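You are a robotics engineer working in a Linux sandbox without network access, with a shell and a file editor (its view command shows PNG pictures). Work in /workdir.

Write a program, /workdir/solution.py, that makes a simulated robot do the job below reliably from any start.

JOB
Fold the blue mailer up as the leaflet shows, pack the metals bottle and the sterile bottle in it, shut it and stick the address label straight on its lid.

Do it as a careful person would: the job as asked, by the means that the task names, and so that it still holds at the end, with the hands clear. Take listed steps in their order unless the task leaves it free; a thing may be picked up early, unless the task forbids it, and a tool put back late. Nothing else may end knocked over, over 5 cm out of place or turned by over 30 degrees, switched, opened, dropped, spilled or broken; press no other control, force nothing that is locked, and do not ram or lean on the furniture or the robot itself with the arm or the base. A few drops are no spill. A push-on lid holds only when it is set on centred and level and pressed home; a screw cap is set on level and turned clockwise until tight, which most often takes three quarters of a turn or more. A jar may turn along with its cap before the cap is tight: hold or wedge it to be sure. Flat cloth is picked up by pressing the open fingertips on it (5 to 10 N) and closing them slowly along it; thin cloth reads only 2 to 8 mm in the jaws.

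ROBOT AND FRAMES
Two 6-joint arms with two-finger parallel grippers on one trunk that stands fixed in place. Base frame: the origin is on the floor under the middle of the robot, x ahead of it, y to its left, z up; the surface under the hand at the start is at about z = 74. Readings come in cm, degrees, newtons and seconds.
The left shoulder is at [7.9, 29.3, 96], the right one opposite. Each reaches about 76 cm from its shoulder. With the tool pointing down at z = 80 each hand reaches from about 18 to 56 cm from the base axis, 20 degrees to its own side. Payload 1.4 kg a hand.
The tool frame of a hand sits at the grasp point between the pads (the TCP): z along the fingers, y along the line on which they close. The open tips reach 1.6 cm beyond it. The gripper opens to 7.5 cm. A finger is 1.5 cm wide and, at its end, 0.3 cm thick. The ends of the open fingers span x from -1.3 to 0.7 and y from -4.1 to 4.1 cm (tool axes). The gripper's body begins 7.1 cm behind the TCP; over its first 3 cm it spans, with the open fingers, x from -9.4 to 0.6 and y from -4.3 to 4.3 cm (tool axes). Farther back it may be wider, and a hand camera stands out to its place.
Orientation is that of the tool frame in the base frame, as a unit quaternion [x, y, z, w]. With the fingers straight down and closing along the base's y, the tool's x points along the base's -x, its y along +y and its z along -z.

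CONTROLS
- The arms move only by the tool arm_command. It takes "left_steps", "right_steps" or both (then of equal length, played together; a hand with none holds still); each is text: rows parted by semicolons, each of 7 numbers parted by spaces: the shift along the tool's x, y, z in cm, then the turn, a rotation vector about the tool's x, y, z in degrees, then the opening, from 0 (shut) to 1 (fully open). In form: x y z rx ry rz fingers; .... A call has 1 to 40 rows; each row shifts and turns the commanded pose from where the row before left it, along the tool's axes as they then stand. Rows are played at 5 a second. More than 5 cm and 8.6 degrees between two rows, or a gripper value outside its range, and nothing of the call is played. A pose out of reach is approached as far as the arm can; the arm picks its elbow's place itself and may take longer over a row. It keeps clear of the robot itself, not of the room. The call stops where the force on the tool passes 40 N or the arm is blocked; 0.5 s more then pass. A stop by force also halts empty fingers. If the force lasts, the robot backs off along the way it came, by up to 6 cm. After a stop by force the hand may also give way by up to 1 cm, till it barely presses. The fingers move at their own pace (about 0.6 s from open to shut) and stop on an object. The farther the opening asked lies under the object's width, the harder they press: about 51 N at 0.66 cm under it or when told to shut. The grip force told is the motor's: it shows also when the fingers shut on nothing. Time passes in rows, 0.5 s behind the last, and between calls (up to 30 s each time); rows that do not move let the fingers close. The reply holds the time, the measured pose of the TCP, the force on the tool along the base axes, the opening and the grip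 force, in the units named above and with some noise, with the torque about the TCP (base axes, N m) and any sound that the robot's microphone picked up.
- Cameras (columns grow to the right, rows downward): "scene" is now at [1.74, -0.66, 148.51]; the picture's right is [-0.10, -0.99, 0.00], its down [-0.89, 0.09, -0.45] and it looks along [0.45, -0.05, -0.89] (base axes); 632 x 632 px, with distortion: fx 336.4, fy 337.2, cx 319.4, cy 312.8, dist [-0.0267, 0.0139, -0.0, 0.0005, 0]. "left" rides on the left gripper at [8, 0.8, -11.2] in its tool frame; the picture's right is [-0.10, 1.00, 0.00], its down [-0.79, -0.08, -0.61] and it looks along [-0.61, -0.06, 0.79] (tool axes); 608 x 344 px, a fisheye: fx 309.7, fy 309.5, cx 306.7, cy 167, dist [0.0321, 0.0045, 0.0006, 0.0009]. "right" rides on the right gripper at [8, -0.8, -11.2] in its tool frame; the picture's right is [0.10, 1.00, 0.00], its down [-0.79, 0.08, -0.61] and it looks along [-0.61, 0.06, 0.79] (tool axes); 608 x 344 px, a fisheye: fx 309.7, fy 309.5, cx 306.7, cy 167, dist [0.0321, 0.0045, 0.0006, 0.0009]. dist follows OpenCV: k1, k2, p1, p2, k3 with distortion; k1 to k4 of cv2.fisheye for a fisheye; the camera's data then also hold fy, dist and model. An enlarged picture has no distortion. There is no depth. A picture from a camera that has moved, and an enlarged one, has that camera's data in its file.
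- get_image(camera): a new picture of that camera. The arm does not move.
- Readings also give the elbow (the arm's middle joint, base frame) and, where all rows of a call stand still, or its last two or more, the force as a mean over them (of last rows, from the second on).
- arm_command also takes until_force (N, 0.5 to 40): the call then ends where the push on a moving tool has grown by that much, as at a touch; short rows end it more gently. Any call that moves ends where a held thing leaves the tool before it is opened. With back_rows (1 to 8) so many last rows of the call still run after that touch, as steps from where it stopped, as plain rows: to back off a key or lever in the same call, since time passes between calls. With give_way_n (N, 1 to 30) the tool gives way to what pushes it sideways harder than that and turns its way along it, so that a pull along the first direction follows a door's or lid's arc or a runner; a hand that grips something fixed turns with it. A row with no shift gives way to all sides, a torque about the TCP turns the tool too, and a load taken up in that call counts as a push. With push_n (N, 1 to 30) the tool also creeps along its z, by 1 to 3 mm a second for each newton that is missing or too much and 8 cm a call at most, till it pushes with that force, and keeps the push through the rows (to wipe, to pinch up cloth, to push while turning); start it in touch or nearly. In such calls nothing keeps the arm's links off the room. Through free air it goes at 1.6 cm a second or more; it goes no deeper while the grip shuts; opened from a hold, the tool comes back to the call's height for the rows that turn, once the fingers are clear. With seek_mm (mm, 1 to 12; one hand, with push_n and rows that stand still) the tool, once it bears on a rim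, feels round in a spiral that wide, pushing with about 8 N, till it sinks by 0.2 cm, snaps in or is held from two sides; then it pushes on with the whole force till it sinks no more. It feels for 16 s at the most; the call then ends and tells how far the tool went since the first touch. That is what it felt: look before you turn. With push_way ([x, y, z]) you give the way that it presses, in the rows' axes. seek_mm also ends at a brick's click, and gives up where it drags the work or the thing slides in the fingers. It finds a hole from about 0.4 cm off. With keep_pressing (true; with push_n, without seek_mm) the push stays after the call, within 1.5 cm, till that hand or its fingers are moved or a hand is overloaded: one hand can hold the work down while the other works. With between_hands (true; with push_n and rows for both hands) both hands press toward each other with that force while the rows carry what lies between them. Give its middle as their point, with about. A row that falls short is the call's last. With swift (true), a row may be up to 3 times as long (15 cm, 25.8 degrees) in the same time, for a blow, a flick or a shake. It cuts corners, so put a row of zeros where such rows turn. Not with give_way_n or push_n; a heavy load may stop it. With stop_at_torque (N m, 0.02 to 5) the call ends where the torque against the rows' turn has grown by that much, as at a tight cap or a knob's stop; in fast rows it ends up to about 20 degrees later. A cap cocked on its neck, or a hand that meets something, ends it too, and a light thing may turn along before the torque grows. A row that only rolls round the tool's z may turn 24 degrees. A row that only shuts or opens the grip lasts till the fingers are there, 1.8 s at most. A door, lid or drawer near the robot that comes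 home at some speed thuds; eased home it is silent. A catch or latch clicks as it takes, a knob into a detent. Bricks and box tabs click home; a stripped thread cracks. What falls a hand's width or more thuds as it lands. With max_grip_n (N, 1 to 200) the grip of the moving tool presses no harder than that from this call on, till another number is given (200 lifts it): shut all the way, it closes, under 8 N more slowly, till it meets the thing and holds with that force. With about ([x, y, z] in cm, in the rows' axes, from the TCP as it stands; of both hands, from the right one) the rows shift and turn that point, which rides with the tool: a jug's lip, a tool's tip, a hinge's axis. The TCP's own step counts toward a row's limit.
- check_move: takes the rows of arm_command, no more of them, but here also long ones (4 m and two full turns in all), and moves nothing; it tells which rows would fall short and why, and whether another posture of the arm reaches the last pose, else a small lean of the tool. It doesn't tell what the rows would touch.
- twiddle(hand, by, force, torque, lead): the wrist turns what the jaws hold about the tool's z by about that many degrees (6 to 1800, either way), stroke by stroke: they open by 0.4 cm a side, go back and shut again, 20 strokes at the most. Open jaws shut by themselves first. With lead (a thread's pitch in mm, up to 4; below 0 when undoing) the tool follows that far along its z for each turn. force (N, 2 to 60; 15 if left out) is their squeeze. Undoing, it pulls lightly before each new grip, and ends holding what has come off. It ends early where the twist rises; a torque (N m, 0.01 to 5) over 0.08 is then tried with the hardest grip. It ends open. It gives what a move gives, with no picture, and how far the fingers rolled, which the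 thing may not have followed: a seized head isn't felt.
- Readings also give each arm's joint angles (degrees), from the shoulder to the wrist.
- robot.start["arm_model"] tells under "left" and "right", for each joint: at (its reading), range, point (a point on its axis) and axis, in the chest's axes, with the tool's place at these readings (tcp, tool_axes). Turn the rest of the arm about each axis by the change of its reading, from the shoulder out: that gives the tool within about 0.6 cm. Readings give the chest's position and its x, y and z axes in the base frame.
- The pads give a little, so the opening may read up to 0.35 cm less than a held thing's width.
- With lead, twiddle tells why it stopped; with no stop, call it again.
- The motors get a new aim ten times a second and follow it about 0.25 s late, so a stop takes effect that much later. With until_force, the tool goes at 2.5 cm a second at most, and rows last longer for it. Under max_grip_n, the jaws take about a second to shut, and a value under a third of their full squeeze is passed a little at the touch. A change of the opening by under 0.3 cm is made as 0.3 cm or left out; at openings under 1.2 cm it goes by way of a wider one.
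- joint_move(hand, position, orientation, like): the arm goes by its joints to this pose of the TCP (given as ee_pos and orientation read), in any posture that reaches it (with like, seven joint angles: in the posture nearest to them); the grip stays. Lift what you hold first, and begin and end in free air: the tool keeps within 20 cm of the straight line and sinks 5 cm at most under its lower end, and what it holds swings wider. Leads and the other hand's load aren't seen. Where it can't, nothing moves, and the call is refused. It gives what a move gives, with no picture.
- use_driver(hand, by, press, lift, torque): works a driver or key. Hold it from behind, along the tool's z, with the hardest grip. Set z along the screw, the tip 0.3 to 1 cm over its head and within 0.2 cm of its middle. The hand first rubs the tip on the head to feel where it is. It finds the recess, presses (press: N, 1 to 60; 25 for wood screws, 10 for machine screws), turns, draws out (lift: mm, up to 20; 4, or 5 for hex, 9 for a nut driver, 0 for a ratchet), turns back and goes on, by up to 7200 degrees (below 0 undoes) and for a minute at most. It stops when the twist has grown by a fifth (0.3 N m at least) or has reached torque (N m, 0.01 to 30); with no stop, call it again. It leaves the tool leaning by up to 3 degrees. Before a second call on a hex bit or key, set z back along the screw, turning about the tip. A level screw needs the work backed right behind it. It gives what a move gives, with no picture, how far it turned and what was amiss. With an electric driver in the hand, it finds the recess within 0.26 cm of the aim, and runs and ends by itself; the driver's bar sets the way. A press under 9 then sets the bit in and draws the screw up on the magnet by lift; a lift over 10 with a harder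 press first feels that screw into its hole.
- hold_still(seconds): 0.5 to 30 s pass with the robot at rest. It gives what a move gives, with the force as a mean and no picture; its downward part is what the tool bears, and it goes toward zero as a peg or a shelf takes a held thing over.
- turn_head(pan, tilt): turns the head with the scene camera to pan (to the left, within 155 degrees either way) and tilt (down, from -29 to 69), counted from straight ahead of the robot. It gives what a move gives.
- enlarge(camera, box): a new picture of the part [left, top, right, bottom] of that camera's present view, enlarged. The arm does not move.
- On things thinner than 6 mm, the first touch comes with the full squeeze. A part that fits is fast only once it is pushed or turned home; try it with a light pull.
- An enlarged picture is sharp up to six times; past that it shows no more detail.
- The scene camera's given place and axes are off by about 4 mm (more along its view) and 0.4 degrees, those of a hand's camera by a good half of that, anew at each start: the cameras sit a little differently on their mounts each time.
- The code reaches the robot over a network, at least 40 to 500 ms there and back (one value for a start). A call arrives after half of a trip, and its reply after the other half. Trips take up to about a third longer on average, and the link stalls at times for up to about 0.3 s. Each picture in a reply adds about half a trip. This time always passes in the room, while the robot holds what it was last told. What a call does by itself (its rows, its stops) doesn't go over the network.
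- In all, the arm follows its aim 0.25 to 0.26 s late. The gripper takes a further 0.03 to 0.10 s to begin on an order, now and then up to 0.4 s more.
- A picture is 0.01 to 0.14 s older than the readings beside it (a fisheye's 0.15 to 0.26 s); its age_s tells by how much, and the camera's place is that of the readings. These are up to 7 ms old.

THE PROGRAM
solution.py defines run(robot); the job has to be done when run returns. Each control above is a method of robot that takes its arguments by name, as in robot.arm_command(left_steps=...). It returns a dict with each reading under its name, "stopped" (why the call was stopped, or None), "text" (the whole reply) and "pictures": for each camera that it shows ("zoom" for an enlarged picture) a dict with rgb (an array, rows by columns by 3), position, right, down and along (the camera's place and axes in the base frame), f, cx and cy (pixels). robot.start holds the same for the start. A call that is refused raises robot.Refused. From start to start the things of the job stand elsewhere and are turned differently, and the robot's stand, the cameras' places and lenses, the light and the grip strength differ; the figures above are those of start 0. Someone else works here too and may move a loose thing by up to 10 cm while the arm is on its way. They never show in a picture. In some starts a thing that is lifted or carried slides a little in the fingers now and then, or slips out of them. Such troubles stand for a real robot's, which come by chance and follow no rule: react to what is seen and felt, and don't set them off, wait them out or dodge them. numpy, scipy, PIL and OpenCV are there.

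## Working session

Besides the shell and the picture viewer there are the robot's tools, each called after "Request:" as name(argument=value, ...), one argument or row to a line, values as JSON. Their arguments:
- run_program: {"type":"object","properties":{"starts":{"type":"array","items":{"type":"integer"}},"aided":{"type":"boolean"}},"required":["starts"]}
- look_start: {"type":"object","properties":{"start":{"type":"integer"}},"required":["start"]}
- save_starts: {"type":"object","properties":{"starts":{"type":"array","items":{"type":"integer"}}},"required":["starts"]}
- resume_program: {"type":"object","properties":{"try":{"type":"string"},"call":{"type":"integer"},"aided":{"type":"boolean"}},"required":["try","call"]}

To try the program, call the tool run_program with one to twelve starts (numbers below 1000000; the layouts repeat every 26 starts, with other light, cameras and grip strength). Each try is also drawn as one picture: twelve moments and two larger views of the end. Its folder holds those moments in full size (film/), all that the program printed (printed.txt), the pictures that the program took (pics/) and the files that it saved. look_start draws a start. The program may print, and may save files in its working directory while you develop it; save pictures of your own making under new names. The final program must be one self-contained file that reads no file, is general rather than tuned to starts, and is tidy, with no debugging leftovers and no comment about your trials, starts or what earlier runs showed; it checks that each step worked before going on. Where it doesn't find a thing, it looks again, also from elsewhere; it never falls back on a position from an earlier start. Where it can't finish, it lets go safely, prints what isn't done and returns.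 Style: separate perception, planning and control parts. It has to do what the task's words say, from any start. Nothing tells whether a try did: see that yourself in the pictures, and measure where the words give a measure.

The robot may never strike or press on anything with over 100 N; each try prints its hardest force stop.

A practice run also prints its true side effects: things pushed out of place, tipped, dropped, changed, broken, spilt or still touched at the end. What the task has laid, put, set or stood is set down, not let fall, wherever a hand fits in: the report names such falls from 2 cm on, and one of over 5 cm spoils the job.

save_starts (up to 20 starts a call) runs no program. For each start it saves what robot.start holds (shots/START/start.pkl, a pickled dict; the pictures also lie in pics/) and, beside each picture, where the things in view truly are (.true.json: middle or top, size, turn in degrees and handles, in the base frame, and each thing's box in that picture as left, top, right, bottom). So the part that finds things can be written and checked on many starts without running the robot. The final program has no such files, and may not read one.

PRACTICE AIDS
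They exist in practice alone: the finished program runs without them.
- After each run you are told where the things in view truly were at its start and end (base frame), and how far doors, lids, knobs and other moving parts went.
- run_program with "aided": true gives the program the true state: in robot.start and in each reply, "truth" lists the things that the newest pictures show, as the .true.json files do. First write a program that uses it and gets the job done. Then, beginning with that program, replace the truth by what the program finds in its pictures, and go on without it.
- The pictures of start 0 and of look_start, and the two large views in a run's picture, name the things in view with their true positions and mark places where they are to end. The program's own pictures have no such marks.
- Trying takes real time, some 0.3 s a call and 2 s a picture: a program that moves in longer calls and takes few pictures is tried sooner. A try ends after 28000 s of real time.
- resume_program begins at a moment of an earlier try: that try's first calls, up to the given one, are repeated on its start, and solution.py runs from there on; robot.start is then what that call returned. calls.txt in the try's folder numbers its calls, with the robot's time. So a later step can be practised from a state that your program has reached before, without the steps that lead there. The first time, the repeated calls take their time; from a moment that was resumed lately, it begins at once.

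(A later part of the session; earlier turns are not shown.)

Request:
run_program(
  starts=[238,244,245,246,247,248,249,250,251,252,253,254],
  aided=false,
)

```text
start 238: the program ran to its end; ended at 1506 s after 658 calls; force stops 0; side effects: none; picture: runs/145_start238/film.png
truly, at the start (base frame, cm): blue mailer middle [49.1, -1.5, 74.1], turned -63.0 degrees; metals bottle middle [40.4, 31.6, 75.7], turned -50.0 degrees; blue mailer inside top [49.5, -1.3, 74.2], turned -63.0 degrees; sterile bottle middle [60.6, 31.9, 75.7], turned -68.0 degrees; address label middle [36.5, -35.7, 81.5], turned -75.0 degrees; blue mailer left front ear middle [37.0, 5.4, 74.1], turned to -0.0 degrees (shut 90.0, open 0.0); blue mailer left inner wall middle [41.1, 14.1, 74.1], turned to 0.0 degrees (shut 90.0, open 0.0); blue mailer front wall middle [42.2, -5.0, 74.1], turned to 0.0 degrees (shut 90.0, open 0.0); blue mailer left wall top middle [42.3, 11.7, 74.1], turned to -0.0 degrees (shut 90.0, open 0.0); blue mailer left outer wall middle [43.6, 9.3, 74.1], turned to 0.0 degrees (shut 90.0, open 0.0); blue mailer right front ear middle [47.6, -15.3, 74.1], turned to -0.0 degrees (shut 90.0, open 0.0); blue mailer left back ear middle [50.6, 12.4, 74.1], turned to 0.0 degrees (shut 90.0, open 0.0); label feeder middle [40.6, -34.6, 77.7], turned -75.0 degrees; blue mailer right outer wall middle [54.6, -12.2, 74.1], turned to -0.0 degrees (shut 90.0, open 0.0); blue mailer left lid wing middle [58.2, 15.1, 74.1], turned to 0.0 degrees (shut 90.0, open 0.0); blue mailer right wall top middle [55.9, -14.6, 74.1], turned to 0.0 degrees (shut 90.0, open 0.0)
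truly, at the end (base frame, cm): blue mailer middle [44.1, 2.1, 74.1], turned -89.0 degrees; metals bottle middle [44.6, 4.6, 75.9], turned -89.0 degrees; sterile bottle middle [45.0, -1.1, 75.9], turned -89.0 degrees; address label middle [44.9, -0.3, 79.1], turned -88.0 degrees; label feeder middle [40.7, -34.5, 77.7], turned -75.0 degrees; blue mailer left wall top middle [43.9, 11.5, 79.1], turned to 86.2 degrees (shut 90.0, open 0.0); blue mailer left front ear middle [40.8, 11.4, 76.5], turned to 89.5 degrees (shut 90.0, open 0.0); blue mailer left outer wall middle [43.9, 11.7, 76.6], turned to 89.5 degrees (shut 90.0, open 0.0); blue mailer left inner wall middle [43.9, 11.2, 76.7], turned to 93.0 degrees (shut 90.0, open 0.0); blue mailer left lid wing middle [43.8, 10.4, 77.1], turned to 103.2 degrees (shut 90.0, open 0.0); blue mailer right wall top middle [44.3, -7.3, 79.1], turned to 88.9 degrees (shut 90.0, open 0.0); blue mailer right front ear middle [41.2, -7.3, 76.5], turned to 89.5 degrees (shut 90.0, open 0.0); blue mailer right outer wall middle [44.3, -7.5, 76.6], turned to 89.5 degrees (shut 90.0, open 0.0); blue mailer right inner wall middle [44.3, -7.0, 76.7], turned to 90.3 degrees (shut 90.0, open 0.0); blue mailer right lid wing middle [44.1, -6.4, 77.1], turned to 97.2 degrees (shut 90.0, open 0.0)
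truly, parts that move: blue mailer left front ear turns from 90 (shut) to 0 (open) degrees: -0 at the start, -71.9 to 149.5 on the way, 89.5 at the end; blue mailer left inner wall turns from 90 (shut) to 0 (open) degrees: 0 at the start, 0 to 126.1 on the way, 93 at the end; blue mailer front wall turns from 90 (shut) to 0 (open) degrees: 0 at the start, 0 to 161.9 on the way, 89.2 at the end; blue mailer left wall top turns from 90 (shut) to 0 (open) degrees: -0 at the start, -1.2 to 88 on the way, 86.2 at the end; blue mailer left outer wall turns from 90 (shut) to 0 (open) degrees: 0 at the start, -6.1 to 90.6 on the way, 89.5 at the end; blue mailer right front ear turns from 90 (shut) to 0 (open) degrees: -0 at the start, -71.9 to 154.7 on the way, 89.5 at the end; blue mailer left back ear turns from 90 (shut) to 0 (open) degrees: 0 at the start, -36.4 to 143.7 on the way, 89.5 at the end; blue mailer right outer wall turns from 90 (shut) to 0 (open) degrees: -0 at the start, -0.4 to 90.5 on the way, 89.5 at the end

start 244: the program ran to its end; ended at 1449 s after 707 calls; force stops 1, the hardest at 40 N; side effects: none; picture: runs/145_start244/film.png
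truly, at the start (base frame, cm): blue mailer middle [45.6, 2.5, 74.1], turned -151.0 degrees; metals bottle middle [55.8, 28.7, 75.7], turned 78.0 degrees; blue mailer inside top [45.8, 2.2, 74.2], turned -151.0 degrees; sterile bottle middle [41.6, 26.9, 75.7], turned -163.0 degrees; address label middle [57.6, -40.4, 81.5], turned -97.0 degrees; blue mailer right inner wall middle [30.2, -5.9, 74.1], turned to 0.0 degrees (shut 90.0, open 0.0); blue mailer right wall top middle [32.6, -4.6, 74.1], turned to 0.0 degrees (shut 90.0, open 0.0); blue mailer right back ear middle [39.1, -9.8, 74.1], turned to 0.0 degrees (shut 90.0, open 0.0); blue mailer right outer wall middle [35.0, -3.3, 74.1], turned to -0.0 degrees (shut 90.0, open 0.0); blue mailer right lid wing middle [43.8, -16.3, 74.1], turned to 0.0 degrees (shut 90.0, open 0.0); blue mailer right front ear middle [31.7, 3.6, 74.1], turned to -0.0 degrees (shut 90.0, open 0.0); blue mailer back wall middle [49.3, -4.3, 74.1], turned to -0.0 degrees (shut 90.0, open 0.0); blue mailer lid middle [53.0, -11.1, 74.1], turned to -0.0 degrees (shut 90.0, open 0.0); blue mailer front wall middle [41.9, 9.3, 74.1], turned to 0.0 degrees (shut 90.0, open 0.0); blue mailer tuck flap middle [56.5, -17.6, 74.1], turned to -0.0 degrees (shut 90.0, open 0.0); blue mailer left back ear middle [59.5, 1.4, 74.1], turned to 0.0 degrees (shut 90.0, open 0.0)
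truly, at the end (base frame, cm): blue mailer middle [42.2, 10.7, 74.1], turned -90.0 degrees; metals bottle middle [43.3, 13.6, 75.9], turned 90.0 degrees; address label middle [42.5, 8.3, 79.0], turned -91.0 degrees; blue mailer left wall top middle [42.2, 20.1, 79.1], turned to 89.9 degrees (shut 90.0, open 0.0); blue mailer left front ear middle [39.2, 20.1, 76.5], turned to 89.5 degrees (shut 90.0, open 0.0); blue mailer left outer wall middle [42.2, 20.3, 76.6], turned to 89.5 degrees (shut 90.0, open 0.0); blue mailer left lid wing middle [42.1, 19.4, 77.1], turned to 92.2 degrees (shut 90.0, open 0.0); blue mailer left inner wall middle [42.2, 19.8, 76.7], turned to 89.3 degrees (shut 90.0, open 0.0); blue mailer front wall middle [36.9, 10.7, 76.6], turned to 89.3 degrees (shut 90.0, open 0.0); blue mailer tuck flap middle [37.1, 10.7, 76.5], turned to 88.4 degrees (shut 90.0, open 0.0); blue mailer lid middle [42.2, 10.7, 78.9], turned to 91.1 degrees (shut 90.0, open 0.0); label feeder middle [61.9, -40.9, 77.7], turned -97.0 degrees; blue mailer back wall middle [47.5, 10.7, 76.6], turned to 91.2 degrees (shut 90.0, open 0.0)
truly, parts that move: blue mailer right inner wall turns from 90 (shut) to 0 (open) degrees: 0 at the start, 0 to 125.2 on the way, 93.5 at the end; blue mailer right wall top turns from 90 (shut) to 0 (open) degrees: 0 at the start, 0 to 88.4 on the way, 85.7 at the end; blue mailer right back ear turns from 90 (shut) to 0 (open) degrees: 0 at the start, -33.2 to 143 on the way, 89.5 at the end; blue mailer right outer wall turns from 90 (shut) to 0 (open) degrees: -0 at the start, -0 to 91.6 on the way, 89.5 at the end; blue mailer right lid wing turns from 90 (shut) to 0 (open) degrees: 0 at the start, 0 to 172 on the way, 103.2 at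 the end; blue mailer right front ear turns from 90 (shut) to 0 (open) degrees: -0 at the start, -40.7 to 155.9 on the way, 89.5 at the end; blue mailer back wall turns from 90 (shut) to 0 (open) degrees: -0 at the start, -0.2 to 155.2 on the way, 91.2 at the end; blue mailer lid turns from 90 (shut) to 0 (open) degrees: -0 at the start, -13.8 to 91.2 on the way, 91.1 at the end

start 245: the program ran to its end; ended at 1402 s after 684 calls; force stops 0; side effects: none; picture: runs/145_start245/film.png
truly, at the start (base frame, cm): blue mailer middle [49.0, 23.0, 74.1], turned -150.0 degrees; metals bottle middle [44.3, 42.3, 75.7], turned -173.0 degrees; blue mailer inside top [49.2, 22.7, 74.2], turned -150.0 degrees; sterile bottle middle [62.5, 44.5, 75.7], turned 169.0 degrees; address label middle [52.5, -17.0, 81.5], turned -126.0 degrees; blue mailer front wall middle [45.1, 29.7, 74.1], turned to 0.0 degrees (shut 90.0, open 0.0); blue mailer right front ear middle [35.1, 23.7, 74.1], turned to -0.0 degrees (shut 90.0, open 0.0); blue mailer right inner wall middle [33.9, 14.1, 74.1], turned to 0.0 degrees (shut 90.0, open 0.0); blue mailer right wall top middle [36.2, 15.5, 74.1], turned to 0.0 degrees (shut 90.0, open 0.0); blue mailer right back ear middle [42.8, 10.5, 74.1], turned to 0.0 degrees (shut 90.0, open 0.0); blue mailer right outer wall middle [38.6, 16.9, 74.1], turned to 0.0 degrees (shut 90.0, open 0.0); blue mailer left front ear middle [55.2, 35.5, 74.1], turned to -0.0 degrees (shut 90.0, open 0.0); blue mailer right lid wing middle [47.8, 4.1, 74.1], turned to 0.0 degrees (shut 90.0, open 0.0); blue mailer left outer wall middle [59.4, 29.1, 74.1], turned to 0.0 degrees (shut 90.0, open 0.0); blue mailer left wall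 top middle [61.8, 30.5, 74.1], turned to 0.0 degrees (shut 90.0, open 0.0); blue mailer back wall middle [52.9, 16.3, 74.1], turned to -0.0 degrees (shut 90.0, open 0.0)
truly, at the end (base frame, cm): blue mailer middle [42.5, -2.3, 74.1], turned -90.0 degrees; address label middle [42.6, -4.6, 79.0], turned -90.0 degrees; blue mailer right wall top middle [42.5, -11.7, 79.1], turned to 88.9 degrees (shut 90.0, open 0.0); blue mailer right front ear middle [39.5, -11.7, 76.5], turned to 89.5 degrees (shut 90.0, open 0.0); blue mailer right outer wall middle [42.5, -11.9, 76.6], turned to 89.5 degrees (shut 90.0, open 0.0); blue mailer right inner wall middle [42.5, -11.4, 76.7], turned to 90.3 degrees (shut 90.0, open 0.0); blue mailer right lid wing middle [42.4, -10.9, 77.1], turned to 93.9 degrees (shut 90.0, open 0.0); label feeder middle [55.9, -19.5, 77.7], turned -126.0 degrees; blue mailer left wall top middle [42.6, 7.1, 79.1], turned to 85.0 degrees (shut 90.0, open 0.0); blue mailer left front ear middle [39.5, 7.1, 76.5], turned to 89.5 degrees (shut 90.0, open 0.0); blue mailer left outer wall middle [42.6, 7.3, 76.6], turned to 89.5 degrees (shut 90.0, open 0.0); blue mailer left inner wall middle [42.6, 6.8, 76.7], turned to 94.1 degrees (shut 90.0, open 0.0); blue mailer left lid wing middle [42.5, 6.0, 77.1], turned to 103.2 degrees (shut 90.0, open 0.0)
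truly, parts that move: blue mailer front wall turns from 90 (shut) to 0 (open) degrees: 0 at the start, 0 to 162.8 on the way, 89.3 at the end; blue mailer right front ear turns from 90 (shut) to 0 (open) degrees: -0 at the start, -72.7 to 155.5 on the way, 89.5 at the end; blue mailer right inner wall turns from 90 (shut) to 0 (open) degrees: 0 at the start, 0 to 109.8 on the way, 90.3 at the end; blue mailer right wall top turns from 90 (shut) to 0 (open) degrees: 0 at the start, -1.3 to 101 on the way, 88.9 at the end; blue mailer right back ear turns from 90 (shut) to 0 (open) degrees: 0 at the start, -31.2 to 152.4 on the way, 89.5 at the end; blue mailer right outer wall turns from 90 (shut) to 0 (open) degrees: 0 at the start, -0.2 to 90.6 on the way, 89.5 at the end; blue mailer left front ear turns from 90 (shut) to 0 (open) degrees: -0 at the start, -72.7 to 152.9 on the way, 89.5 at the end; blue mailer right lid wing turns from 90 (shut) to 0 (open) degrees: 0 at the start, -14.8 to 172 on the way, 93.9 at the end

start 246: the program ran to its end; ended at 1550 s after 668 calls; force stops 0; side effects: none; picture: runs/145_start246/film.png
truly, at the start (base frame, cm): blue mailer middle [33.8, -8.6, 74.1], turned -50.0 degrees; metals bottle middle [47.0, 21.2, 75.7], turned -152.0 degrees; blue mailer inside top [34.1, -8.3, 74.2], turned -50.0 degrees; sterile bottle middle [37.1, 40.9, 75.7], turned 29.0 degrees; address label middle [38.4, -35.5, 81.5], turned -71.0 degrees; blue mailer left back ear middle [32.2, 5.3, 74.1], turned to 0.0 degrees (shut 90.0, open 0.0); blue mailer left lid wing middle [39.1, 9.6, 74.1], turned to 0.0 degrees (shut 90.0, open 0.0); blue mailer front wall middle [27.8, -13.5, 74.1], turned to 0.0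 degrees (shut 90.0, open 0.0); blue mailer left inner wall middle [22.6, 4.9, 74.1], turned to 0.0 degrees (shut 90.0, open 0.0); blue mailer left wall top middle [24.3, 2.8, 74.1], turned to 0.0 degrees (shut 90.0, open 0.0); blue mailer right front ear middle [35.4, -22.4, 74.1], turned to -0.0 degrees (shut 90.0, open 0.0); blue mailer left outer wall middle [26.1, 0.7, 74.1], turned to -0.0 degrees (shut 90.0, open 0.0); blue mailer right outer wall middle [41.5, -17.9, 74.1], turned to 0.0 degrees (shut 90.0, open 0.0); blue mailer left front ear middle [20.5, -4.5, 74.1], turned to -0.0 degrees (shut 90.0, open 0.0); blue mailer right wall top middle [43.3, -20.0, 74.1], turned to 0.0 degrees (shut 90.0, open 0.0); blue mailer back wall middle [39.8, -3.6, 74.1], turned to -0.0 degrees (shut 90.0, open 0.0)
truly, at the end (base frame, cm): blue mailer middle [39.8, 10.6, 74.1], turned -86.0 degrees; metals bottle middle [41.1, 13.2, 75.9], turned -86.0 degrees; address label middle [40.4, 8.0, 79.0], turned -86.0 degrees; label feeder middle [42.5, -34.1, 77.7], turned -71.0 degrees; blue mailer left wall top middle [39.2, 19.9, 79.1], turned to 94.0 degrees (shut 90.0, open 0.0); blue mailer left front ear middle [36.1, 19.7, 76.5], turned to 89.5 degrees (shut 90.0, open 0.0); blue mailer left outer wall middle [39.1, 20.1, 76.6], turned to 89.5 degrees (shut 90.0, open 0.0); blue mailer left lid wing middle [39.1, 19.2, 77.1], turned to 92.7 degrees (shut 90.0, open 0.0); blue mailer left inner wall middle [39.2, 19.6, 76.6], turned to 85.2 degrees (shut 90.0, open 0.0); blue mailer front wall middle [34.4, 10.2, 76.6], turned to 89.3 degrees (shut 90.0, open 0.0); blue mailer lid middle [39.8, 10.6, 78.9], turned to 91.1 degrees (shut 90.0, open 0.0); blue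 mailer tuck flap middle [34.6, 10.2, 76.5], turned to 88.3 degrees (shut 90.0, open 0.0); blue mailer back wall middle [45.0, 10.9, 76.6], turned to 91.1 degrees (shut 90.0, open 0.0)
truly, parts that move: blue mailer left back ear turns from 90 (shut) to 0 (open) degrees: 0 at the start, -32.6 to 141.1 on the way, 89.5 at the end; blue mailer left lid wing turns from 90 (shut) to 0 (open) degrees: 0 at the start, 0 to 172 on the way, 92.7 at the end; blue mailer front wall turns from 90 (shut) to 0 (open) degrees: 0 at the start, 0 to 151.8 on the way, 89.3 at the end; blue mailer left inner wall turns from 90 (shut) to 0 (open) degrees: 0 at the start, 0 to 101.6 on the way, 85.2 at the end; blue mailer left wall top turns from 90 (shut) to 0 (open) degrees: 0 at the start, -1.3 to 103.9 on the way, 94 at the end; blue mailer right front ear turns from 90 (shut) to 0 (open) degrees: -0 at the start, -36.7 to 153.9 on the way, 89.5 at the end; blue mailer left outer wall turns from 90 (shut) to 0 (open) degrees: -0 at the start, -5.1 to 90.5 on the way, 89.5 at the end; blue mailer right outer wall turns from 90 (shut) to 0 (open) degrees: 0 at the start, 0 to 90.6 on the way, 89.5 at the end

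start 247: the program ran to its end; ended at 1448 s after 645 calls; force stops 0; side effects: none; picture: runs/145_start247/film.png
truly, at the start (base frame, cm): blue mailer middle [38.0, -8.0, 74.1], turned -113.0 degrees; metals bottle middle [52.8, 17.8, 75.7], turned 162.0 degrees; blue mailer inside top [38.4, -8.1, 74.2], turned -113.0 degrees; sterile bottle middle [41.1, 19.8, 75.7], turned 123.0 degrees; address label middle [41.7, -36.9, 81.5], turned -80.0 degrees; blue mailer right outer wall middle [33.2, -19.1, 74.1], turned to 0.0 degrees (shut 90.0, open 0.0); blue mailer right wall top middle [32.2, -21.6, 74.1], turned to 0.0 degrees (shut 90.0, open 0.0); blue mailer right back ear middle [40.4, -21.7, 74.1], turned to 0.0 degrees (shut 90.0, open 0.0); blue mailer right inner wall middle [31.1, -24.1, 74.1], turned to 0.0 degrees (shut 90.0, open 0.0); blue mailer right front ear middle [26.4, -15.6, 74.1], turned to -0.0 degrees (shut 90.0, open 0.0); blue mailer back wall middle [45.2, -11.1, 74.1], turned to -0.0 degrees (shut 90.0, open 0.0); blue mailer front wall middle [30.9, -4.9, 74.1], turned to 0.0 degrees (shut 90.0, open 0.0); blue mailer right lid wing middle [48.2, -23.9, 74.1], turned to 0.0 degrees (shut 90.0, open 0.0); blue mailer lid middle [52.3, -14.1, 74.1], turned to -0.0 degrees (shut 90.0, open 0.0); label feeder middle [46.0, -36.1, 77.7], turned -80.0 degrees; blue mailer left outer wall middle [42.8, 3.1, 74.1], turned to 0.0 degrees (shut 90.0, open 0.0)
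truly, at the end (base frame, cm): blue mailer middle [41.4, 10.1, 74.1], turned -96.0 degrees; metals bottle middle [41.9, 6.9, 75.9], turned -95.0 degrees; blue mailer inside top [41.8, 10.1, 74.2], turned -96.0 degrees; sterile bottle middle [42.5, 12.4, 75.9], turned 86.0 degrees; address label middle [41.7, -36.9, 81.5], turned -80.0 degrees; label feeder middle [46.0, -36.1, 77.7], turned -80.0 degrees; blue mailer left lid wing middle [43.1, 18.7, 82.6], turned to 92.5 degrees (shut 90.0, open 0.0); blue mailer left wall top middle [42.4, 19.4, 79.1], turned to 89.2 degrees (shut 90.0, open 0.0); blue mailer tuck flap middle [38.8, 10.4, 87.7], turned to 60.0 degrees (shut 90.0, open 0.0); blue mailer left outer wall middle [42.4, 19.7, 76.6], turned to 89.5 degrees (shut 90.0, open 0.0); blue mailer left inner wall middle [42.4, 19.2, 76.7], turned to 90.1 degrees (shut 90.0, open 0.0); blue mailer front wall middle [36.2, 10.7, 76.6], turned to 90.4 degrees (shut 90.0, open 0.0); blue mailer lid middle [43.8, 9.9, 83.5], turned to 31.8 degrees (shut 90.0, open 0.0); blue mailer back wall middle [46.6, 9.6, 76.6], turned to 91.2 degrees (shut 90.0, open 0.0); blue mailer right lid wing middle [41.2, 1.5, 82.6], turned to 96.7 degrees (shut 90.0, open 0.0)
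truly, parts that move: blue mailer right outer wall turns from 90 (shut) to 0 (open) degrees: 0 at the start, -0.1 to 90.6 on the way, 89.5 at the end; blue mailer right wall top turns from 90 (shut) to 0 (open) degrees: 0 at the start, 0 to 87.7 on the way, 85.8 at the end; blue mailer right back ear turns from 90 (shut) to 0 (open) degrees: 0 at the start, -30.7 to 149.2 on the way, 89.5 at the end; blue mailer right inner wall turns from 90 (shut) to 0 (open) degrees: 0 at the start, 0 to 125.5 on the way, 93.4 at the end; blue mailer right front ear turns from 90 (shut) to 0 (open) degrees: -0 at the start, -73.4 to 154.9 on the way, 89.5 at the end; blue mailer back wall turns from 90 (shut) to 0 (open) degrees: -0 at the start, -0.1 to 154.6 on the way, 91.2 at the end; blue mailer front wall turns from 90 (shut) to 0 (open) degrees: 0 at the start, 0 to 163.1 on the way, 90.4 at the end; blue mailer right lid wing turns from 90 (shut) to 0 (open) degrees: 0 at the start, 0 to 172 on the way, 96.7 at the end
Stopped because the lid does not stay shut. Not done: shutting the lid, sticking the label on.

start 248: the program ran to its end; ended at 1583 s after 774 calls; force stops 1, the hardest at 40 N; side effects: none; picture: runs/145_start248/film.png
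truly, at the start (base frame, cm): blue mailer middle [41.8, -8.9, 74.1], turned -119.0 degrees; metals bottle middle [45.3, 20.7, 75.7], turned 153.0 degrees; blue mailer inside top [42.1, -9.1, 74.2], turned -119.0 degrees; sterile bottle middle [31.6, 18.5, 75.7], turned -93.0 degrees; address label middle [38.8, -32.6, 81.5], turned -119.0 degrees; blue mailer right wall top middle [34.7, -21.9, 74.1], turned to 0.0 degrees (shut 90.0, open 0.0); blue mailer right inner wall middle [33.4, -24.3, 74.1], turned to 0.0 degrees (shut 90.0, open 0.0); blue mailer right outer wall middle [36.0, -19.5, 74.1], turned to 0.0 degrees (shut 90.0, open 0.0); blue mailer right front ear middle [29.5, -15.4, 74.1], turned to -0.0 degrees (shut 90.0, open 0.0); blue mailer left front ear middle [40.6, 5.0, 74.1], turned to -0.0 degrees (shut 90.0, open 0.0); blue mailer right back ear middle [42.9, -22.7, 74.1], turned to 0.0 degrees (shut 90.0, open 0.0); label feeder middle [42.5, -34.6, 77.7], turned -119.0 degrees; blue mailer front wall middle [35.0, -5.2, 74.1], turned to 0.0 degrees (shut 90.0, open 0.0); blue mailer left outer wall middle [47.6, 1.7, 74.1], turned to 0.0 degrees (shut 90.0, open 0.0); blue mailer left wall top middle [48.9, 4.1, 74.1], turned to 0.0 degrees (shut 90.0, open 0.0); blue mailer back wall middle [48.7, -12.6, 74.1], turned to -0.0 degrees (shut 90.0, open 0.0)
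truly, at the end (base frame, cm): blue mailer middle [41.9, 11.2, 74.1], turned -88.0 degrees; metals bottle middle [43.6, 8.4, 75.9], turned -90.0 degrees; blue mailer inside top [42.3, 11.2, 74.2], turned -88.0 degrees; sterile bottle middle [43.2, 14.1, 75.9], turned -89.0 degrees; address label middle [42.0, 9.1, 79.0], turned -89.0 degrees; label feeder middle [42.5, -34.6, 77.7], turned -119.0 degrees; blue mailer left wall top middle [41.7, 20.6, 79.1], turned to 86.3 degrees (shut 90.0, open 0.0); blue mailer left front ear middle [38.6, 20.5, 76.5], turned to 89.5 degrees (shut 90.0, open 0.0); blue mailer left outer wall middle [41.7, 20.8, 76.6], turned to 89.5 degrees (shut 90.0, open 0.0); blue mailer left inner wall middle [41.7, 20.3, 76.7], turned to 92.8 degrees (shut 90.0, open 0.0); blue mailer left lid wing middle [41.6, 19.6, 77.1], turned to 100.5 degrees (shut 90.0, open 0.0); blue mailer front wall middle [36.6, 11.1, 76.6], turned to 89.4 degrees (shut 90.0, open 0.0); blue mailer tuck flap middle [36.8, 11.1, 76.5], turned to 88.1 degrees (shut 90.0, open 0.0); blue mailer lid middle [42.0, 11.2, 78.9], turned to 91.4 degrees (shut 90.0, open 0.0); blue mailer back wall middle [47.2, 11.4, 76.6], turned to 90.9 degrees (shut 90.0, open 0.0)
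truly, parts that move: blue mailer right wall top turns from 90 (shut) to 0 (open) degrees: 0 at the start, 0 to 87.4 on the way, 84.6 at the end; blue mailer right inner wall turns from 90 (shut) to 0 (open) degrees: 0 at the start, 0 to 125 on the way, 94.6 at the end; blue mailer right outer wall turns from 90 (shut) to 0 (open) degrees: 0 at the start, -1.2 to 90.6 on the way, 89.5 at the end; blue mailer right front ear turns from 90 (shut) to 0 (open) degrees: -0 at the start, -12.6 to 161.1 on the way, 89.5 at the end; blue mailer left front ear turns from 90 (shut) to 0 (open) degrees: -0 at the start, -12.6 to 147.8 on the way, 89.5 at the end; blue mailer right back ear turns from 90 (shut) to 0 (open) degrees: 0 at the start, -35.2 to 147.1 on the way, 89.5 at the end; blue mailer front wall turns from 90 (shut) to 0 (open) degrees: 0 at the start, 0 to 143.8 on the way, 89.4 at the end; blue mailer left outer wall turns from 90 (shut) to 0 (open) degrees: 0 at the start, -6.6 to 90.5 on the way, 89.5 at the end

start 249: the program ran to its end; ended at 1550 s after 672 calls; force stops 0; side effects: none; picture: runs/145_start249/film.png
truly, at the start (base frame, cm): blue mailer middle [38.2, 12.6, 74.1], turned -179.0 degrees; metals bottle middle [36.5, 38.9, 75.7], turned 75.0 degrees; blue mailer inside top [38.3, 12.2, 74.2], turned -179.0 degrees; sterile bottle middle [27.1, 31.6, 75.7], turned -173.0 degrees; address label middle [51.7, -21.2, 81.5], turned -101.0 degrees; blue mailer right lid wing middle [28.0, -3.3, 74.1], turned to 0.0 degrees (shut 90.0, open 0.0); blue mailer right back ear middle [26.8, 4.7, 74.1], turned to 0.0 degrees (shut 90.0, open 0.0); blue mailer front wall middle [38.1, 20.4, 74.1], turned to 0.0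 degrees (shut 90.0, open 0.0); blue mailer lid middle [38.6, -2.9, 74.1], turned to -0.0 degrees (shut 90.0, open 0.0); blue mailer right front ear middle [26.4, 20.0, 74.1], turned to -0.0 degrees (shut 90.0, open 0.0); blue mailer back wall middle [38.4, 4.8, 74.1], turned to -0.0 degrees (shut 90.0, open 0.0); blue mailer tuck flap middle [38.8, -10.2, 74.1], turned to -0.0 degrees (shut 90.0, open 0.0); blue mailer right outer wall middle [26.2, 12.3, 74.1], turned to -0.0 degrees (shut 90.0, open 0.0); blue mailer right wall top middle [23.4, 12.3, 74.1], turned to -0.0 degrees (shut 90.0, open 0.0); blue mailer right inner wall middle [20.7, 12.2, 74.1], turned to -0.0 degrees (shut 90.0, open 0.0); blue mailer left front ear middle [49.7, 20.5, 74.1], turned to -0.0 degrees (shut 90.0, open 0.0)
truly, at the end (base frame, cm): blue mailer middle [42.0, 8.9, 74.1], turned -91.0 degrees; metals bottle middle [43.2, 11.7, 75.9], turned 87.0 degrees; address label middle [42.2, 6.9, 79.0], turned -91.0 degrees; blue mailer left wall top middle [42.1, 18.3, 79.1], turned to 85.1 degrees (shut 90.0, open 0.0); blue mailer left front ear middle [39.1, 18.3, 76.5], turned to 89.5 degrees (shut 90.0, open 0.0); blue mailer left outer wall middle [42.1, 18.5, 76.6], turned to 89.5 degrees (shut 90.0, open 0.0); blue mailer left inner wall middle [42.1, 18.0, 76.7], turned to 94.0 degrees (shut 90.0, open 0.0); blue mailer left lid wing middle [42.0, 17.4, 77.1], turned to 100.6 degrees (shut 90.0, open 0.0); blue mailer front wall middle [36.7, 9.0, 76.6], turned to 89.3 degrees (shut 90.0, open 0.0); blue mailer tuck flap middle [36.9, 9.0, 76.5], turned to 88.2 degrees (shut 90.0, open 0.0); blue mailer lid middle [42.1, 8.9, 78.9], turned to 91.3 degrees (shut 90.0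, open 0.0); label feeder middle [55.9, -22.0, 77.7], turned -101.0 degrees
truly, parts that move: blue mailer right lid wing turns from 90 (shut) to 0 (open) degrees: 0 at the start, 0 to 172 on the way, 95.3 at the end; blue mailer right back ear turns from 90 (shut) to 0 (open) degrees: 0 at the start, -45.6 to 150.8 on the way, 89.5 at the end; blue mailer front wall turns from 90 (shut) to 0 (open) degrees: 0 at the start, 0 to 162.6 on the way, 89.3 at the end; blue mailer lid turns from 90 (shut) to 0 (open) degrees: -0 at the start, -13.8 to 91.5 on the way, 91.3 at the end; blue mailer right front ear turns from 90 (shut) to 0 (open) degrees: -0 at the start, -72.7 to 155.7 on the way, 89.5 at the end; blue mailer back wall turns from 90 (shut) to 0 (open) degrees: -0 at the start, -0.3 to 158.3 on the way, 91 at the end; blue mailer tuck flap turns from 90 (shut) to 0 (open) degrees: -0 at the start, -0 to 115.4 on the way, 88.2 at the end; blue mailer right outer wall turns from 90 (shut) to 0 (open) degrees: -0 at the start, -0.1 to 90.5 on the way, 89.5 at the end

start 250: the program ran to its end; ended at 1571 s after 679 calls; force stops 0; side effects: none; picture: runs/145_start250/film.png
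truly, at the start (base frame, cm): blue mailer middle [37.0, 10.7, 74.1], turned -104.0 degrees; metals bottle middle [41.9, 41.1, 75.7], turned 14.0 degrees; blue mailer inside top [37.4, 10.6, 74.2], turned -104.0 degrees; sterile bottle middle [57.3, 33.1, 75.7], turned 84.0 degrees; address label middle [54.8, -23.9, 81.5], turned -58.0 degrees; blue mailer right front ear middle [26.7, 1.3, 74.1], turned to -0.0 degrees (shut 90.0, open 0.0); blue mailer left inner wall middle [41.3, 27.7, 74.1], turned to 0.0 degrees (shut 90.0, open 0.0); blue mailer right wall top middle [33.4, -3.7, 74.1], turned to 0.0 degrees (shut 90.0, open 0.0); blue mailer right inner wall middle [32.7, -6.3, 74.1], turned to 0.0 degrees (shut 90.0, open 0.0); blue mailer left wall top middle [40.7, 25.1, 74.1], turned to 0.0 degrees (shut 90.0, open 0.0); blue mailer right outer wall middle [34.0, -1.0, 74.1], turned to 0.0 degrees (shut 90.0, open 0.0); blue mailer left front ear middle [32.5, 23.8, 74.1], turned to -0.0 degrees (shut 90.0, open 0.0); blue mailer left outer wall middle [40.0, 22.4, 74.1], turned to 0.0 degrees (shut 90.0, open 0.0); blue mailer right back ear middle [41.6, -2.5, 74.1], turned to 0.0 degrees (shut 90.0, open 0.0); blue mailer left back ear middle [47.3, 20.1, 74.1], turned to 0.0 degrees (shut 90.0, open 0.0); blue mailer front wall middle [29.5, 12.6, 74.1], turned to 0.0 degrees (shut 90.0, open 0.0)
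truly, at the end (base frame, cm): blue mailer middle [42.9, 2.3, 74.1], turned -92.0 degrees; sterile bottle middle [43.6, 5.1, 75.9], turned 87.0 degrees; address label middle [43.2, 0.0, 79.1], turned -92.0 degrees; blue mailer left wall top middle [43.3, 11.7, 79.1], turned to 88.3 degrees (shut 90.0, open 0.0); blue mailer left front ear middle [40.3, 11.8, 76.5], turned to 89.5 degrees (shut 90.0, open 0.0); blue mailer left outer wall middle [43.3, 11.9, 76.6], turned to 89.5 degrees (shut 90.0, open 0.0); blue mailer left inner wall middle [43.3, 11.4, 76.7], turned to 90.9 degrees (shut 90.0, open 0.0); blue mailer left lid wing middle [43.1, 10.6, 77.1], turned to 102.8 degrees (shut 90.0, open 0.0); blue mailer right wall top middle [42.5, -7.1, 79.1], turned to 88.5 degrees (shut 90.0, open 0.0); blue mailer right front ear middle [39.5, -6.9, 76.5], turned to 89.5 degrees (shut 90.0, open 0.0); blue mailer right outer wall middle [42.5, -7.3, 76.6], turned to 89.5 degrees (shut 90.0, open 0.0); label feeder middle [58.4, -21.6, 77.7], turned -58.0 degrees; blue mailer right inner wall middle [42.5, -6.8, 76.7], turned to 90.7 degrees (shut 90.0, open 0.0); blue mailer right lid wing middle [42.4, -6.2, 77.1], turned to 97.3 degrees (shut 90.0, open 0.0)
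truly, parts that move: blue mailer right front ear turns from 90 (shut) to 0 (open) degrees: -0 at the start, -72.1 to 149.1 on the way, 89.5 at the end; blue mailer left inner wall turns from 90 (shut) to 0 (open) degrees: 0 at the start, 0 to 126.6 on the way, 90.9 at the end; blue mailer right wall top turns from 90 (shut) to 0 (open) degrees: 0 at the start, -1.2 to 101.2 on the way, 88.5 at the end; blue mailer right inner wall turns from 90 (shut) to 0 (open) degrees: 0 at the start, -0.1 to 113.7 on the way, 90.7 at the end; blue mailer left wall top turns from 90 (shut) to 0 (open) degrees: 0 at the start, -0.1 to 90.8 on the way, 88.3 at the end; blue mailer right outer wall turns from 90 (shut) to 0 (open) degrees: 0 at the start, -0.1 to 90.6 on the way, 89.5 at the end; blue mailer left front ear turns from 90 (shut) to 0 (open) degrees: -0 at the start, -72.1 to 152.7 on the way, 89.5 at the end; blue mailer left outer wall turns from 90 (shut) to 0 (open) degrees: 0 at the start, -4.2 to 90.6 on the way, 89.5 at the end

start 251: the program ran to its end; ended at 1522 s after 683 calls; force stops 1, the hardest at 40 N; side effects: none; picture: runs/145_start251/film.png
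truly, at the start (base frame, cm): blue mailer middle [35.8, -3.4, 74.1], turned -99.0 degrees; metals bottle middle [50.4, 17.6, 75.7], turned -4.0 degrees; blue mailer inside top [36.2, -3.5, 74.2], turned -99.0 degrees; sterile bottle middle [26.7, 30.0, 75.7], turned -86.0 degrees; address label middle [35.3, -45.5, 81.5], turned -128.0 degrees; blue mailer right inner wall middle [33.0, -20.7, 74.1], turned to 0.0 degrees (shut 90.0, open 0.0); blue mailer right wall top middle [33.5, -18.0, 74.1], turned to 0.0 degrees (shut 90.0, open 0.0); blue mailer right outer wall middle [33.9, -15.3, 74.1], turned to 0.0 degrees (shut 90.0, open 0.0); blue mailer right back ear middle [41.5, -16.1, 74.1], turned to 0.0 degrees (shut 90.0, open 0.0); blue mailer right front ear middle [26.4, -13.7, 74.1], turned to -0.0 degrees (shut 90.0, open 0.0); blue mailer right lid wing middle [49.6, -16.3, 74.1], turned to 0.0 degrees (shut 90.0, open 0.0); blue mailer left front ear middle [30.1, 9.3, 74.1], turned to -0.0 degrees (shut 90.0, open 0.0); blue mailer back wall middle [43.5, -4.6, 74.1], turned to -0.0 degrees (shut 90.0, open 0.0); blue mailer front wall middle [28.1, -2.2, 74.1], turned to 0.0 degrees (shut 90.0, open 0.0); blue mailer left outer wall middle [37.7, 8.5, 74.1], turned to 0.0 degrees (shut 90.0, open 0.0); blue mailer left wall top middle [38.2, 11.2, 74.1], turned to 0.0 degrees (shut 90.0, open 0.0)
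truly, at the end (base frame, cm): blue mailer middle [41.7, 5.8, 74.1], turned -90.0 degrees; metals bottle middle [42.8, 2.8, 75.9], turned -89.0 degrees; blue mailer inside top [42.1, 5.8, 74.2], turned -90.0 degrees; sterile bottle middle [42.7, 8.5, 75.9], turned -88.0 degrees; address label middle [41.0, 3.2, 79.0], turned -91.0 degrees; label feeder middle [38.7, -48.2, 77.7], turned -128.0 degrees; blue mailer left wall top middle [41.8, 15.1, 79.1], turned to 86.6 degrees (shut 90.0, open 0.0); blue mailer left front ear middle [38.7, 15.1, 76.5], turned to 89.5 degrees (shut 90.0, open 0.0); blue mailer left outer wall middle [41.8, 15.4, 76.6], turned to 89.5 degrees (shut 90.0, open 0.0); blue mailer left inner wall middle [41.8, 14.9, 76.7], turned to 92.5 degrees (shut 90.0, open 0.0); blue mailer left lid wing middle [41.6, 14.1, 77.1], turned to 103.2 degrees (shut 90.0, open 0.0); blue mailer front wall middle [36.4, 5.8, 76.6], turned to 89.4 degrees (shut 90.0, open 0.0); blue mailer tuck flap middle [36.6, 5.8, 76.5], turned to 88.2 degrees (shut 90.0, open 0.0); blue mailer lid middle [41.7, 5.8, 78.9], turned to 91.2 degrees (shut 90.0, open 0.0)
truly, parts that move: blue mailer right inner wall turns from 90 (shut) to 0 (open) degrees: 0 at the start, 0 to 111.1 on the way, 87.7 at the end; blue mailer right wall top turns from 90 (shut) to 0 (open) degrees: 0 at the start, -1.2 to 102.9 on the way, 91.5 at the end; blue mailer right outer wall turns from 90 (shut) to 0 (open) degrees: 0 at the start, -0.1 to 91.1 on the way, 89.5 at the end; blue mailer right back ear turns from 90 (shut) to 0 (open) degrees: 0 at the start, -31.9 to 142 on the way, 89.5 at the end; blue mailer right front ear turns from 90 (shut) to 0 (open) degrees: -0 at the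 start, -64.6 to 153.5 on the way, 89.5 at the end; blue mailer right lid wing turns from 90 (shut) to 0 (open) degrees: 0 at the start, 0 to 172 on the way, 93.4 at the end; blue mailer left front ear turns from 90 (shut) to 0 (open) degrees: -0 at the start, -64.6 to 153 on the way, 89.5 at the end; blue mailer back wall turns from 90 (shut) to 0 (open) degrees: -0 at the start, -0.1 to 154.9 on the way, 91 at the end

start 252: the program ran to its end; ended at 1460 s after 709 calls; force stops 0; side effects: none; picture: runs/145_start252/film.png
truly, at the start (base frame, cm): blue mailer middle [45.5, 16.4, 74.1], turned 164.0 degrees; metals bottle middle [37.2, 39.9, 75.7], turned -112.0 degrees; blue mailer inside top [45.4, 16.0, 74.2], turned 164.0 degrees; sterile bottle middle [47.7, 41.7, 75.7], turned -139.0 degrees; address label middle [57.0, -27.8, 81.5], turned -70.0 degrees; blue mailer right lid wing middle [31.1, 4.1, 74.1], turned to 0.0 degrees (shut 90.0, open 0.0); blue mailer tuck flap middle [39.4, -5.7, 74.1], turned to -0.0 degrees (shut 90.0, open 0.0); blue mailer right inner wall middle [28.7, 21.1, 74.1], turned to 0.0 degrees (shut 90.0, open 0.0); blue mailer right wall top middle [31.3, 20.3, 74.1], turned to 0.0 degrees (shut 90.0, open 0.0); blue mailer right back ear middle [32.3, 12.1, 74.1], turned to 0.0 degrees (shut 90.0, open 0.0); blue mailer right front ear middle [36.4, 26.8, 74.1], turned to -0.0 degrees (shut 90.0, open 0.0); blue mailer lid middle [41.4, 1.4, 74.1], turned to -0.0 degrees (shut 90.0, open 0.0); blue mailer right outer wall middle [33.9, 19.6, 74.1], turned to 0.0 degrees (shut 90.0, open 0.0); blue mailer back wall middle [43.4, 8.8, 74.1], turned to -0.0 degrees (shut 90.0, open 0.0);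 blue mailer front wall middle [47.6, 23.8, 74.1], turned to 0.0 degrees (shut 90.0, open 0.0); blue mailer left lid wing middle [51.5, -1.6, 74.1], turned to 0.0 degrees (shut 90.0, open 0.0)
truly, at the end (base frame, cm): blue mailer middle [41.1, 8.3, 74.1], turned -89.0 degrees; metals bottle middle [41.6, 5.6, 75.9], turned -89.0 degrees; blue mailer inside top [41.5, 8.3, 74.2], turned -89.0 degrees; sterile bottle middle [41.4, 11.1, 75.9], turned -92.0 degrees; address label middle [41.6, 6.2, 79.0], turned -90.0 degrees; blue mailer left wall top middle [41.0, 17.7, 79.1], turned to 85.9 degrees (shut 90.0, open 0.0); blue mailer left front ear middle [38.0, 17.6, 76.5], turned to 89.5 degrees (shut 90.0, open 0.0); blue mailer left outer wall middle [41.0, 17.9, 76.6], turned to 89.5 degrees (shut 90.0, open 0.0); blue mailer left inner wall middle [41.0, 17.4, 76.7], turned to 93.2 degrees (shut 90.0, open 0.0); blue mailer left lid wing middle [40.9, 16.7, 77.1], turned to 102.5 degrees (shut 90.0, open 0.0); blue mailer front wall middle [35.8, 8.3, 76.6], turned to 89.2 degrees (shut 90.0, open 0.0); blue mailer tuck flap middle [36.0, 8.2, 76.5], turned to 88.5 degrees (shut 90.0, open 0.0); blue mailer lid middle [41.1, 8.3, 78.9], turned to 91.0 degrees (shut 90.0, open 0.0); label feeder middle [61.1, -26.3, 77.7], turned -70.0 degrees
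truly, parts that move: blue mailer right lid wing turns from 90 (shut) to 0 (open) degrees: 0 at the start, -0.6 to 172 on the way, 95.6 at the end; blue mailer tuck flap turns from 90 (shut) to 0 (open) degrees: -0 at the start, -0 to 115.2 on the way, 88.5 at the end; blue mailer right inner wall turns from 90 (shut) to 0 (open) degrees: 0 at the start, 0 to 111.7 on the way, 89.2 at the end; blue mailer right wall top turns from 90 (shut) to 0 (open) degrees: 0 at the start, 0 to 101.2 on the way, 90 at the end; blue mailer right back ear turns from 90 (shut) to 0 (open) degrees: 0 at the start, -31.4 to 147.8 on the way, 89.5 at the end; blue mailer right front ear turns from 90 (shut) to 0 (open) degrees: -0 at the start, -51 to 153.6 on the way, 89.5 at the end; blue mailer lid turns from 90 (shut) to 0 (open) degrees: -0 at the start, -10.6 to 91.4 on the way, 91 at the end; blue mailer right outer wall turns from 90 (shut) to 0 (open) degrees: 0 at the start, -0.5 to 90.6 on the way, 89.5 at the end

start 253: the program ran to its end; ended at 1379 s after 698 calls; force stops 0; side effects: none; picture: runs/145_start253/film.png
truly, at the start (base frame, cm): blue mailer middle [36.7, 1.2, 74.1], turned -90.0 degrees; metals bottle middle [43.4, 26.0, 75.7], turned -17.0 degrees; blue mailer inside top [37.1, 1.2, 74.2], turned -90.0 degrees; sterile bottle middle [49.5, 14.9, 75.8], turned -167.0 degrees; address label middle [53.0, -33.1, 81.5], turned -94.0 degrees; blue mailer right front ear middle [29.0, -10.4, 74.1], turned to -0.0 degrees (shut 90.0, open 0.0); blue mailer right wall top middle [36.6, -13.6, 74.1], turned to 0.0 degrees (shut 90.0, open 0.0); blue mailer right outer wall middle [36.6, -10.9, 74.1], turned to -0.0 degrees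 (shut 90.0, open 0.0); blue mailer right inner wall middle [36.6, -16.3, 74.1], turned to 0.0 degrees (shut 90.0, open 0.0); blue mailer left front ear middle [29.0, 12.8, 74.1], turned to -0.0 degrees (shut 90.0, open 0.0); blue mailer right back ear middle [44.3, -10.4, 74.1], turned to 0.0 degrees (shut 90.0, open 0.0); blue mailer left wall top middle [36.7, 16.0, 74.1], turned to 0.0 degrees (shut 90.0, open 0.0); blue mailer left outer wall middle [36.7, 13.3, 74.1], turned to 0.0 degrees (shut 90.0, open 0.0); blue mailer left inner wall middle [36.7, 18.7, 74.1], turned to 0.0 degrees (shut 90.0, open 0.0); blue mailer front wall middle [28.9, 1.2, 74.1], turned to 0.0 degrees (shut 90.0, open 0.0); blue mailer left back ear middle [44.3, 12.8, 74.1], turned to 0.0 degrees (shut 90.0, open 0.0)
truly, at the end (base frame, cm): blue mailer middle [40.8, 3.4, 74.1], turned -84.0 degrees; metals bottle middle [41.4, 6.2, 75.9], turned -83.0 degrees; blue mailer inside top [41.2, 3.4, 74.2], turned -84.0 degrees; sterile bottle middle [42.3, 0.4, 75.9], turned -83.0 degrees; address label middle [40.8, 0.9, 79.0], turned -84.0 degrees; blue mailer left wall top middle [39.9, 12.7, 79.1], turned to 86.0 degrees (shut 90.0, open 0.0); blue mailer left front ear middle [36.9, 12.4, 76.5], turned to 89.5 degrees (shut 90.0, open 0.0); blue mailer left outer wall middle [39.9, 12.9, 76.6], turned to 89.5 degrees (shut 90.0, open 0.0); blue mailer left inner wall middle [39.9, 12.4, 76.7], turned to 93.1 degrees (shut 90.0, open 0.0); blue mailer left lid wing middle [39.9, 11.6, 77.1], turned to 103.2 degrees (shut 90.0, open 0.0); label feeder middle [57.3, -33.4, 77.7], turned -94.0 degrees; blue mailer right wall top middle [41.7, -6.0, 79.1], turned to 89.3 degrees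 (shut 90.0, open 0.0); blue mailer right front ear middle [38.7, -6.2, 76.5], turned to 89.5 degrees (shut 90.0, open 0.0); blue mailer right outer wall middle [41.7, -6.2, 76.6], turned to 89.5 degrees (shut 90.0, open 0.0); blue mailer right inner wall middle [41.7, -5.7, 76.7], turned to 89.8 degrees (shut 90.0, open 0.0); blue mailer right lid wing middle [41.5, -5.2, 77.1], turned to 94.8 degrees (shut 90.0, open 0.0)
truly, parts that move: blue mailer right front ear turns from 90 (shut) to 0 (open) degrees: -0 at the start, -72 to 153.4 on the way, 89.5 at the end; blue mailer right wall top turns from 90 (shut) to 0 (open) degrees: 0 at the start, -1.3 to 103.7 on the way, 89.3 at the end; blue mailer right outer wall turns from 90 (shut) to 0 (open) degrees: -0 at the start, -0.1 to 90.6 on the way, 89.5 at the end; blue mailer right inner wall turns from 90 (shut) to 0 (open) degrees: 0 at the start, 0 to 105.2 on the way, 89.8 at the end; blue mailer left front ear turns from 90 (shut) to 0 (open) degrees: -0 at the start, -72 to 158.3 on the way, 89.5 at the end; blue mailer right back ear turns from 90 (shut) to 0 (open) degrees: 0 at the start, -45.1 to 147.9 on the way, 89.5 at the end; blue mailer left wall top turns from 90 (shut) to 0 (open) degrees: 0 at the start, 0 to 90 on the way, 86 at the end; blue mailer left outer wall turns from 90 (shut) to 0 (open) degrees: 0 at the start, -4.6 to 91.6 on the way, 89.5 at the end

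start 254: the program ran to its end; ended at 1736 s after 697 calls; force stops 0; side effects: none; picture: runs/145_start254/film.png
truly, at the start (base frame, cm): blue mailer middle [37.1, 5.7, 74.1], turned -92.0 degrees; metals bottle middle [34.9, 36.2, 75.7], turned 122.0 degrees; blue mailer inside top [37.5, 5.6, 74.2], turned -92.0 degrees; sterile bottle middle [55.1, 32.0, 75.7], turned -4.0 degrees; address label middle [40.3, -43.4, 81.5], turned -75.0 degrees; blue mailer left inner wall middle [37.8, 23.2, 74.1], turned to 0.0 degrees (shut 90.0, open 0.0); blue mailer right front ear middle [29.1, -5.7, 74.1], turned to -0.0 degrees (shut 90.0, open 0.0); blue mailer left wall top middle [37.7, 20.5, 74.1], turned to 0.0 degrees (shut 90.0, open 0.0); blue mailer right wall top middle [36.6, -9.2, 74.1], turned to 0.0 degrees (shut 90.0, open 0.0); blue mailer right outer wall middle [36.7, -6.4, 74.1], turned to 0.0 degrees (shut 90.0, open 0.0); blue mailer right inner wall middle [36.5, -11.8, 74.1], turned to 0.0 degrees (shut 90.0, open 0.0); blue mailer left outer wall middle [37.6, 17.8, 74.1], turned to 0.0 degrees (shut 90.0, open 0.0); blue mailer left front ear middle [29.9, 17.6, 74.1], turned to -0.0 degrees (shut 90.0, open 0.0); blue mailer left back ear middle [45.2, 17.0, 74.1], turned to 0.0 degrees (shut 90.0, open 0.0); blue mailer right back ear middle [44.3, -6.2, 74.1], turned to 0.0 degrees (shut 90.0, open 0.0); blue mailer front wall middle [29.4, 5.9, 74.1], turned to 0.0 degrees (shut 90.0, open 0.0)
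truly, at the end (base frame, cm): blue mailer middle [43.5, 8.5, 74.1], turned -93.0 degrees; metals bottle middle [43.5, 11.2, 75.9], turned 90.0 degrees; sterile bottle middle [43.4, 5.6, 75.9], turned -92.0 degrees; address label middle [44.6, 6.3, 79.1], turned -90.0 degrees; label feeder middle [44.4, -42.3, 77.7], turned -75.0 degrees; blue mailer left wall top middle [44.0, 17.9, 79.1], turned to 95.2 degrees (shut 90.0, open 0.0); blue mailer left front ear middle [40.9, 18.0, 76.5], turned to 89.5 degrees (shut 90.0, open 0.0); blue mailer left outer wall middle [44.0, 18.1, 76.6], turned to 89.5 degrees (shut 90.0, open 0.0); blue mailer left lid wing middle [43.8, 17.2, 77.1], turned to 93.2 degrees (shut 90.0, open 0.0); blue mailer left inner wall middle [44.0, 17.6, 76.6], turned to 84.0 degrees (shut 90.0, open 0.0); blue mailer front wall middle [38.2, 8.8, 76.6], turned to 89.2 degrees (shut 90.0, open 0.0); blue mailer tuck flap middle [38.4, 8.7, 76.5], turned to 88.5 degrees (shut 90.0, open 0.0); blue mailer lid middle [43.5, 8.5, 78.9], turned to 91.0 degrees (shut 90.0, open 0.0)
truly, parts that move: blue mailer left inner wall turns from 90 (shut) to 0 (open) degrees: 0 at the start, 0 to 109.7 on the way, 84 at the end; blue mailer right front ear turns from 90 (shut) to 0 (open) degrees: -0 at the start, -73 to 155.7 on the way, 89.5 at the end; blue mailer left wall top turns from 90 (shut) to 0 (open) degrees: 0 at the start, -1.2 to 101.1 on the way, 95.2 at the end; blue mailer right wall top turns from 90 (shut) to 0 (open) degrees: 0 at the start, -0.1 to 87.7 on the way, 85.6 at the end; blue mailer right outer wall turns from 90 (shut) to 0 (open) degrees: 0 at the start, 0 to 91.6 on the way, 89.5 at the end; blue mailer right inner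 wall turns from 90 (shut) to 0 (open) degrees: 0 at the start, 0 to 125 on the way, 93.5 at the end; blue mailer left outer wall turns from 90 (shut) to 0 (open) degrees: 0 at the start, -4.3 to 90.6 on the way, 89.5 at the end; blue mailer left front ear turns from 90 (shut) to 0 (open) degrees: -0 at the start, -73 to 151.8 on the way, 89.5 at the end
```

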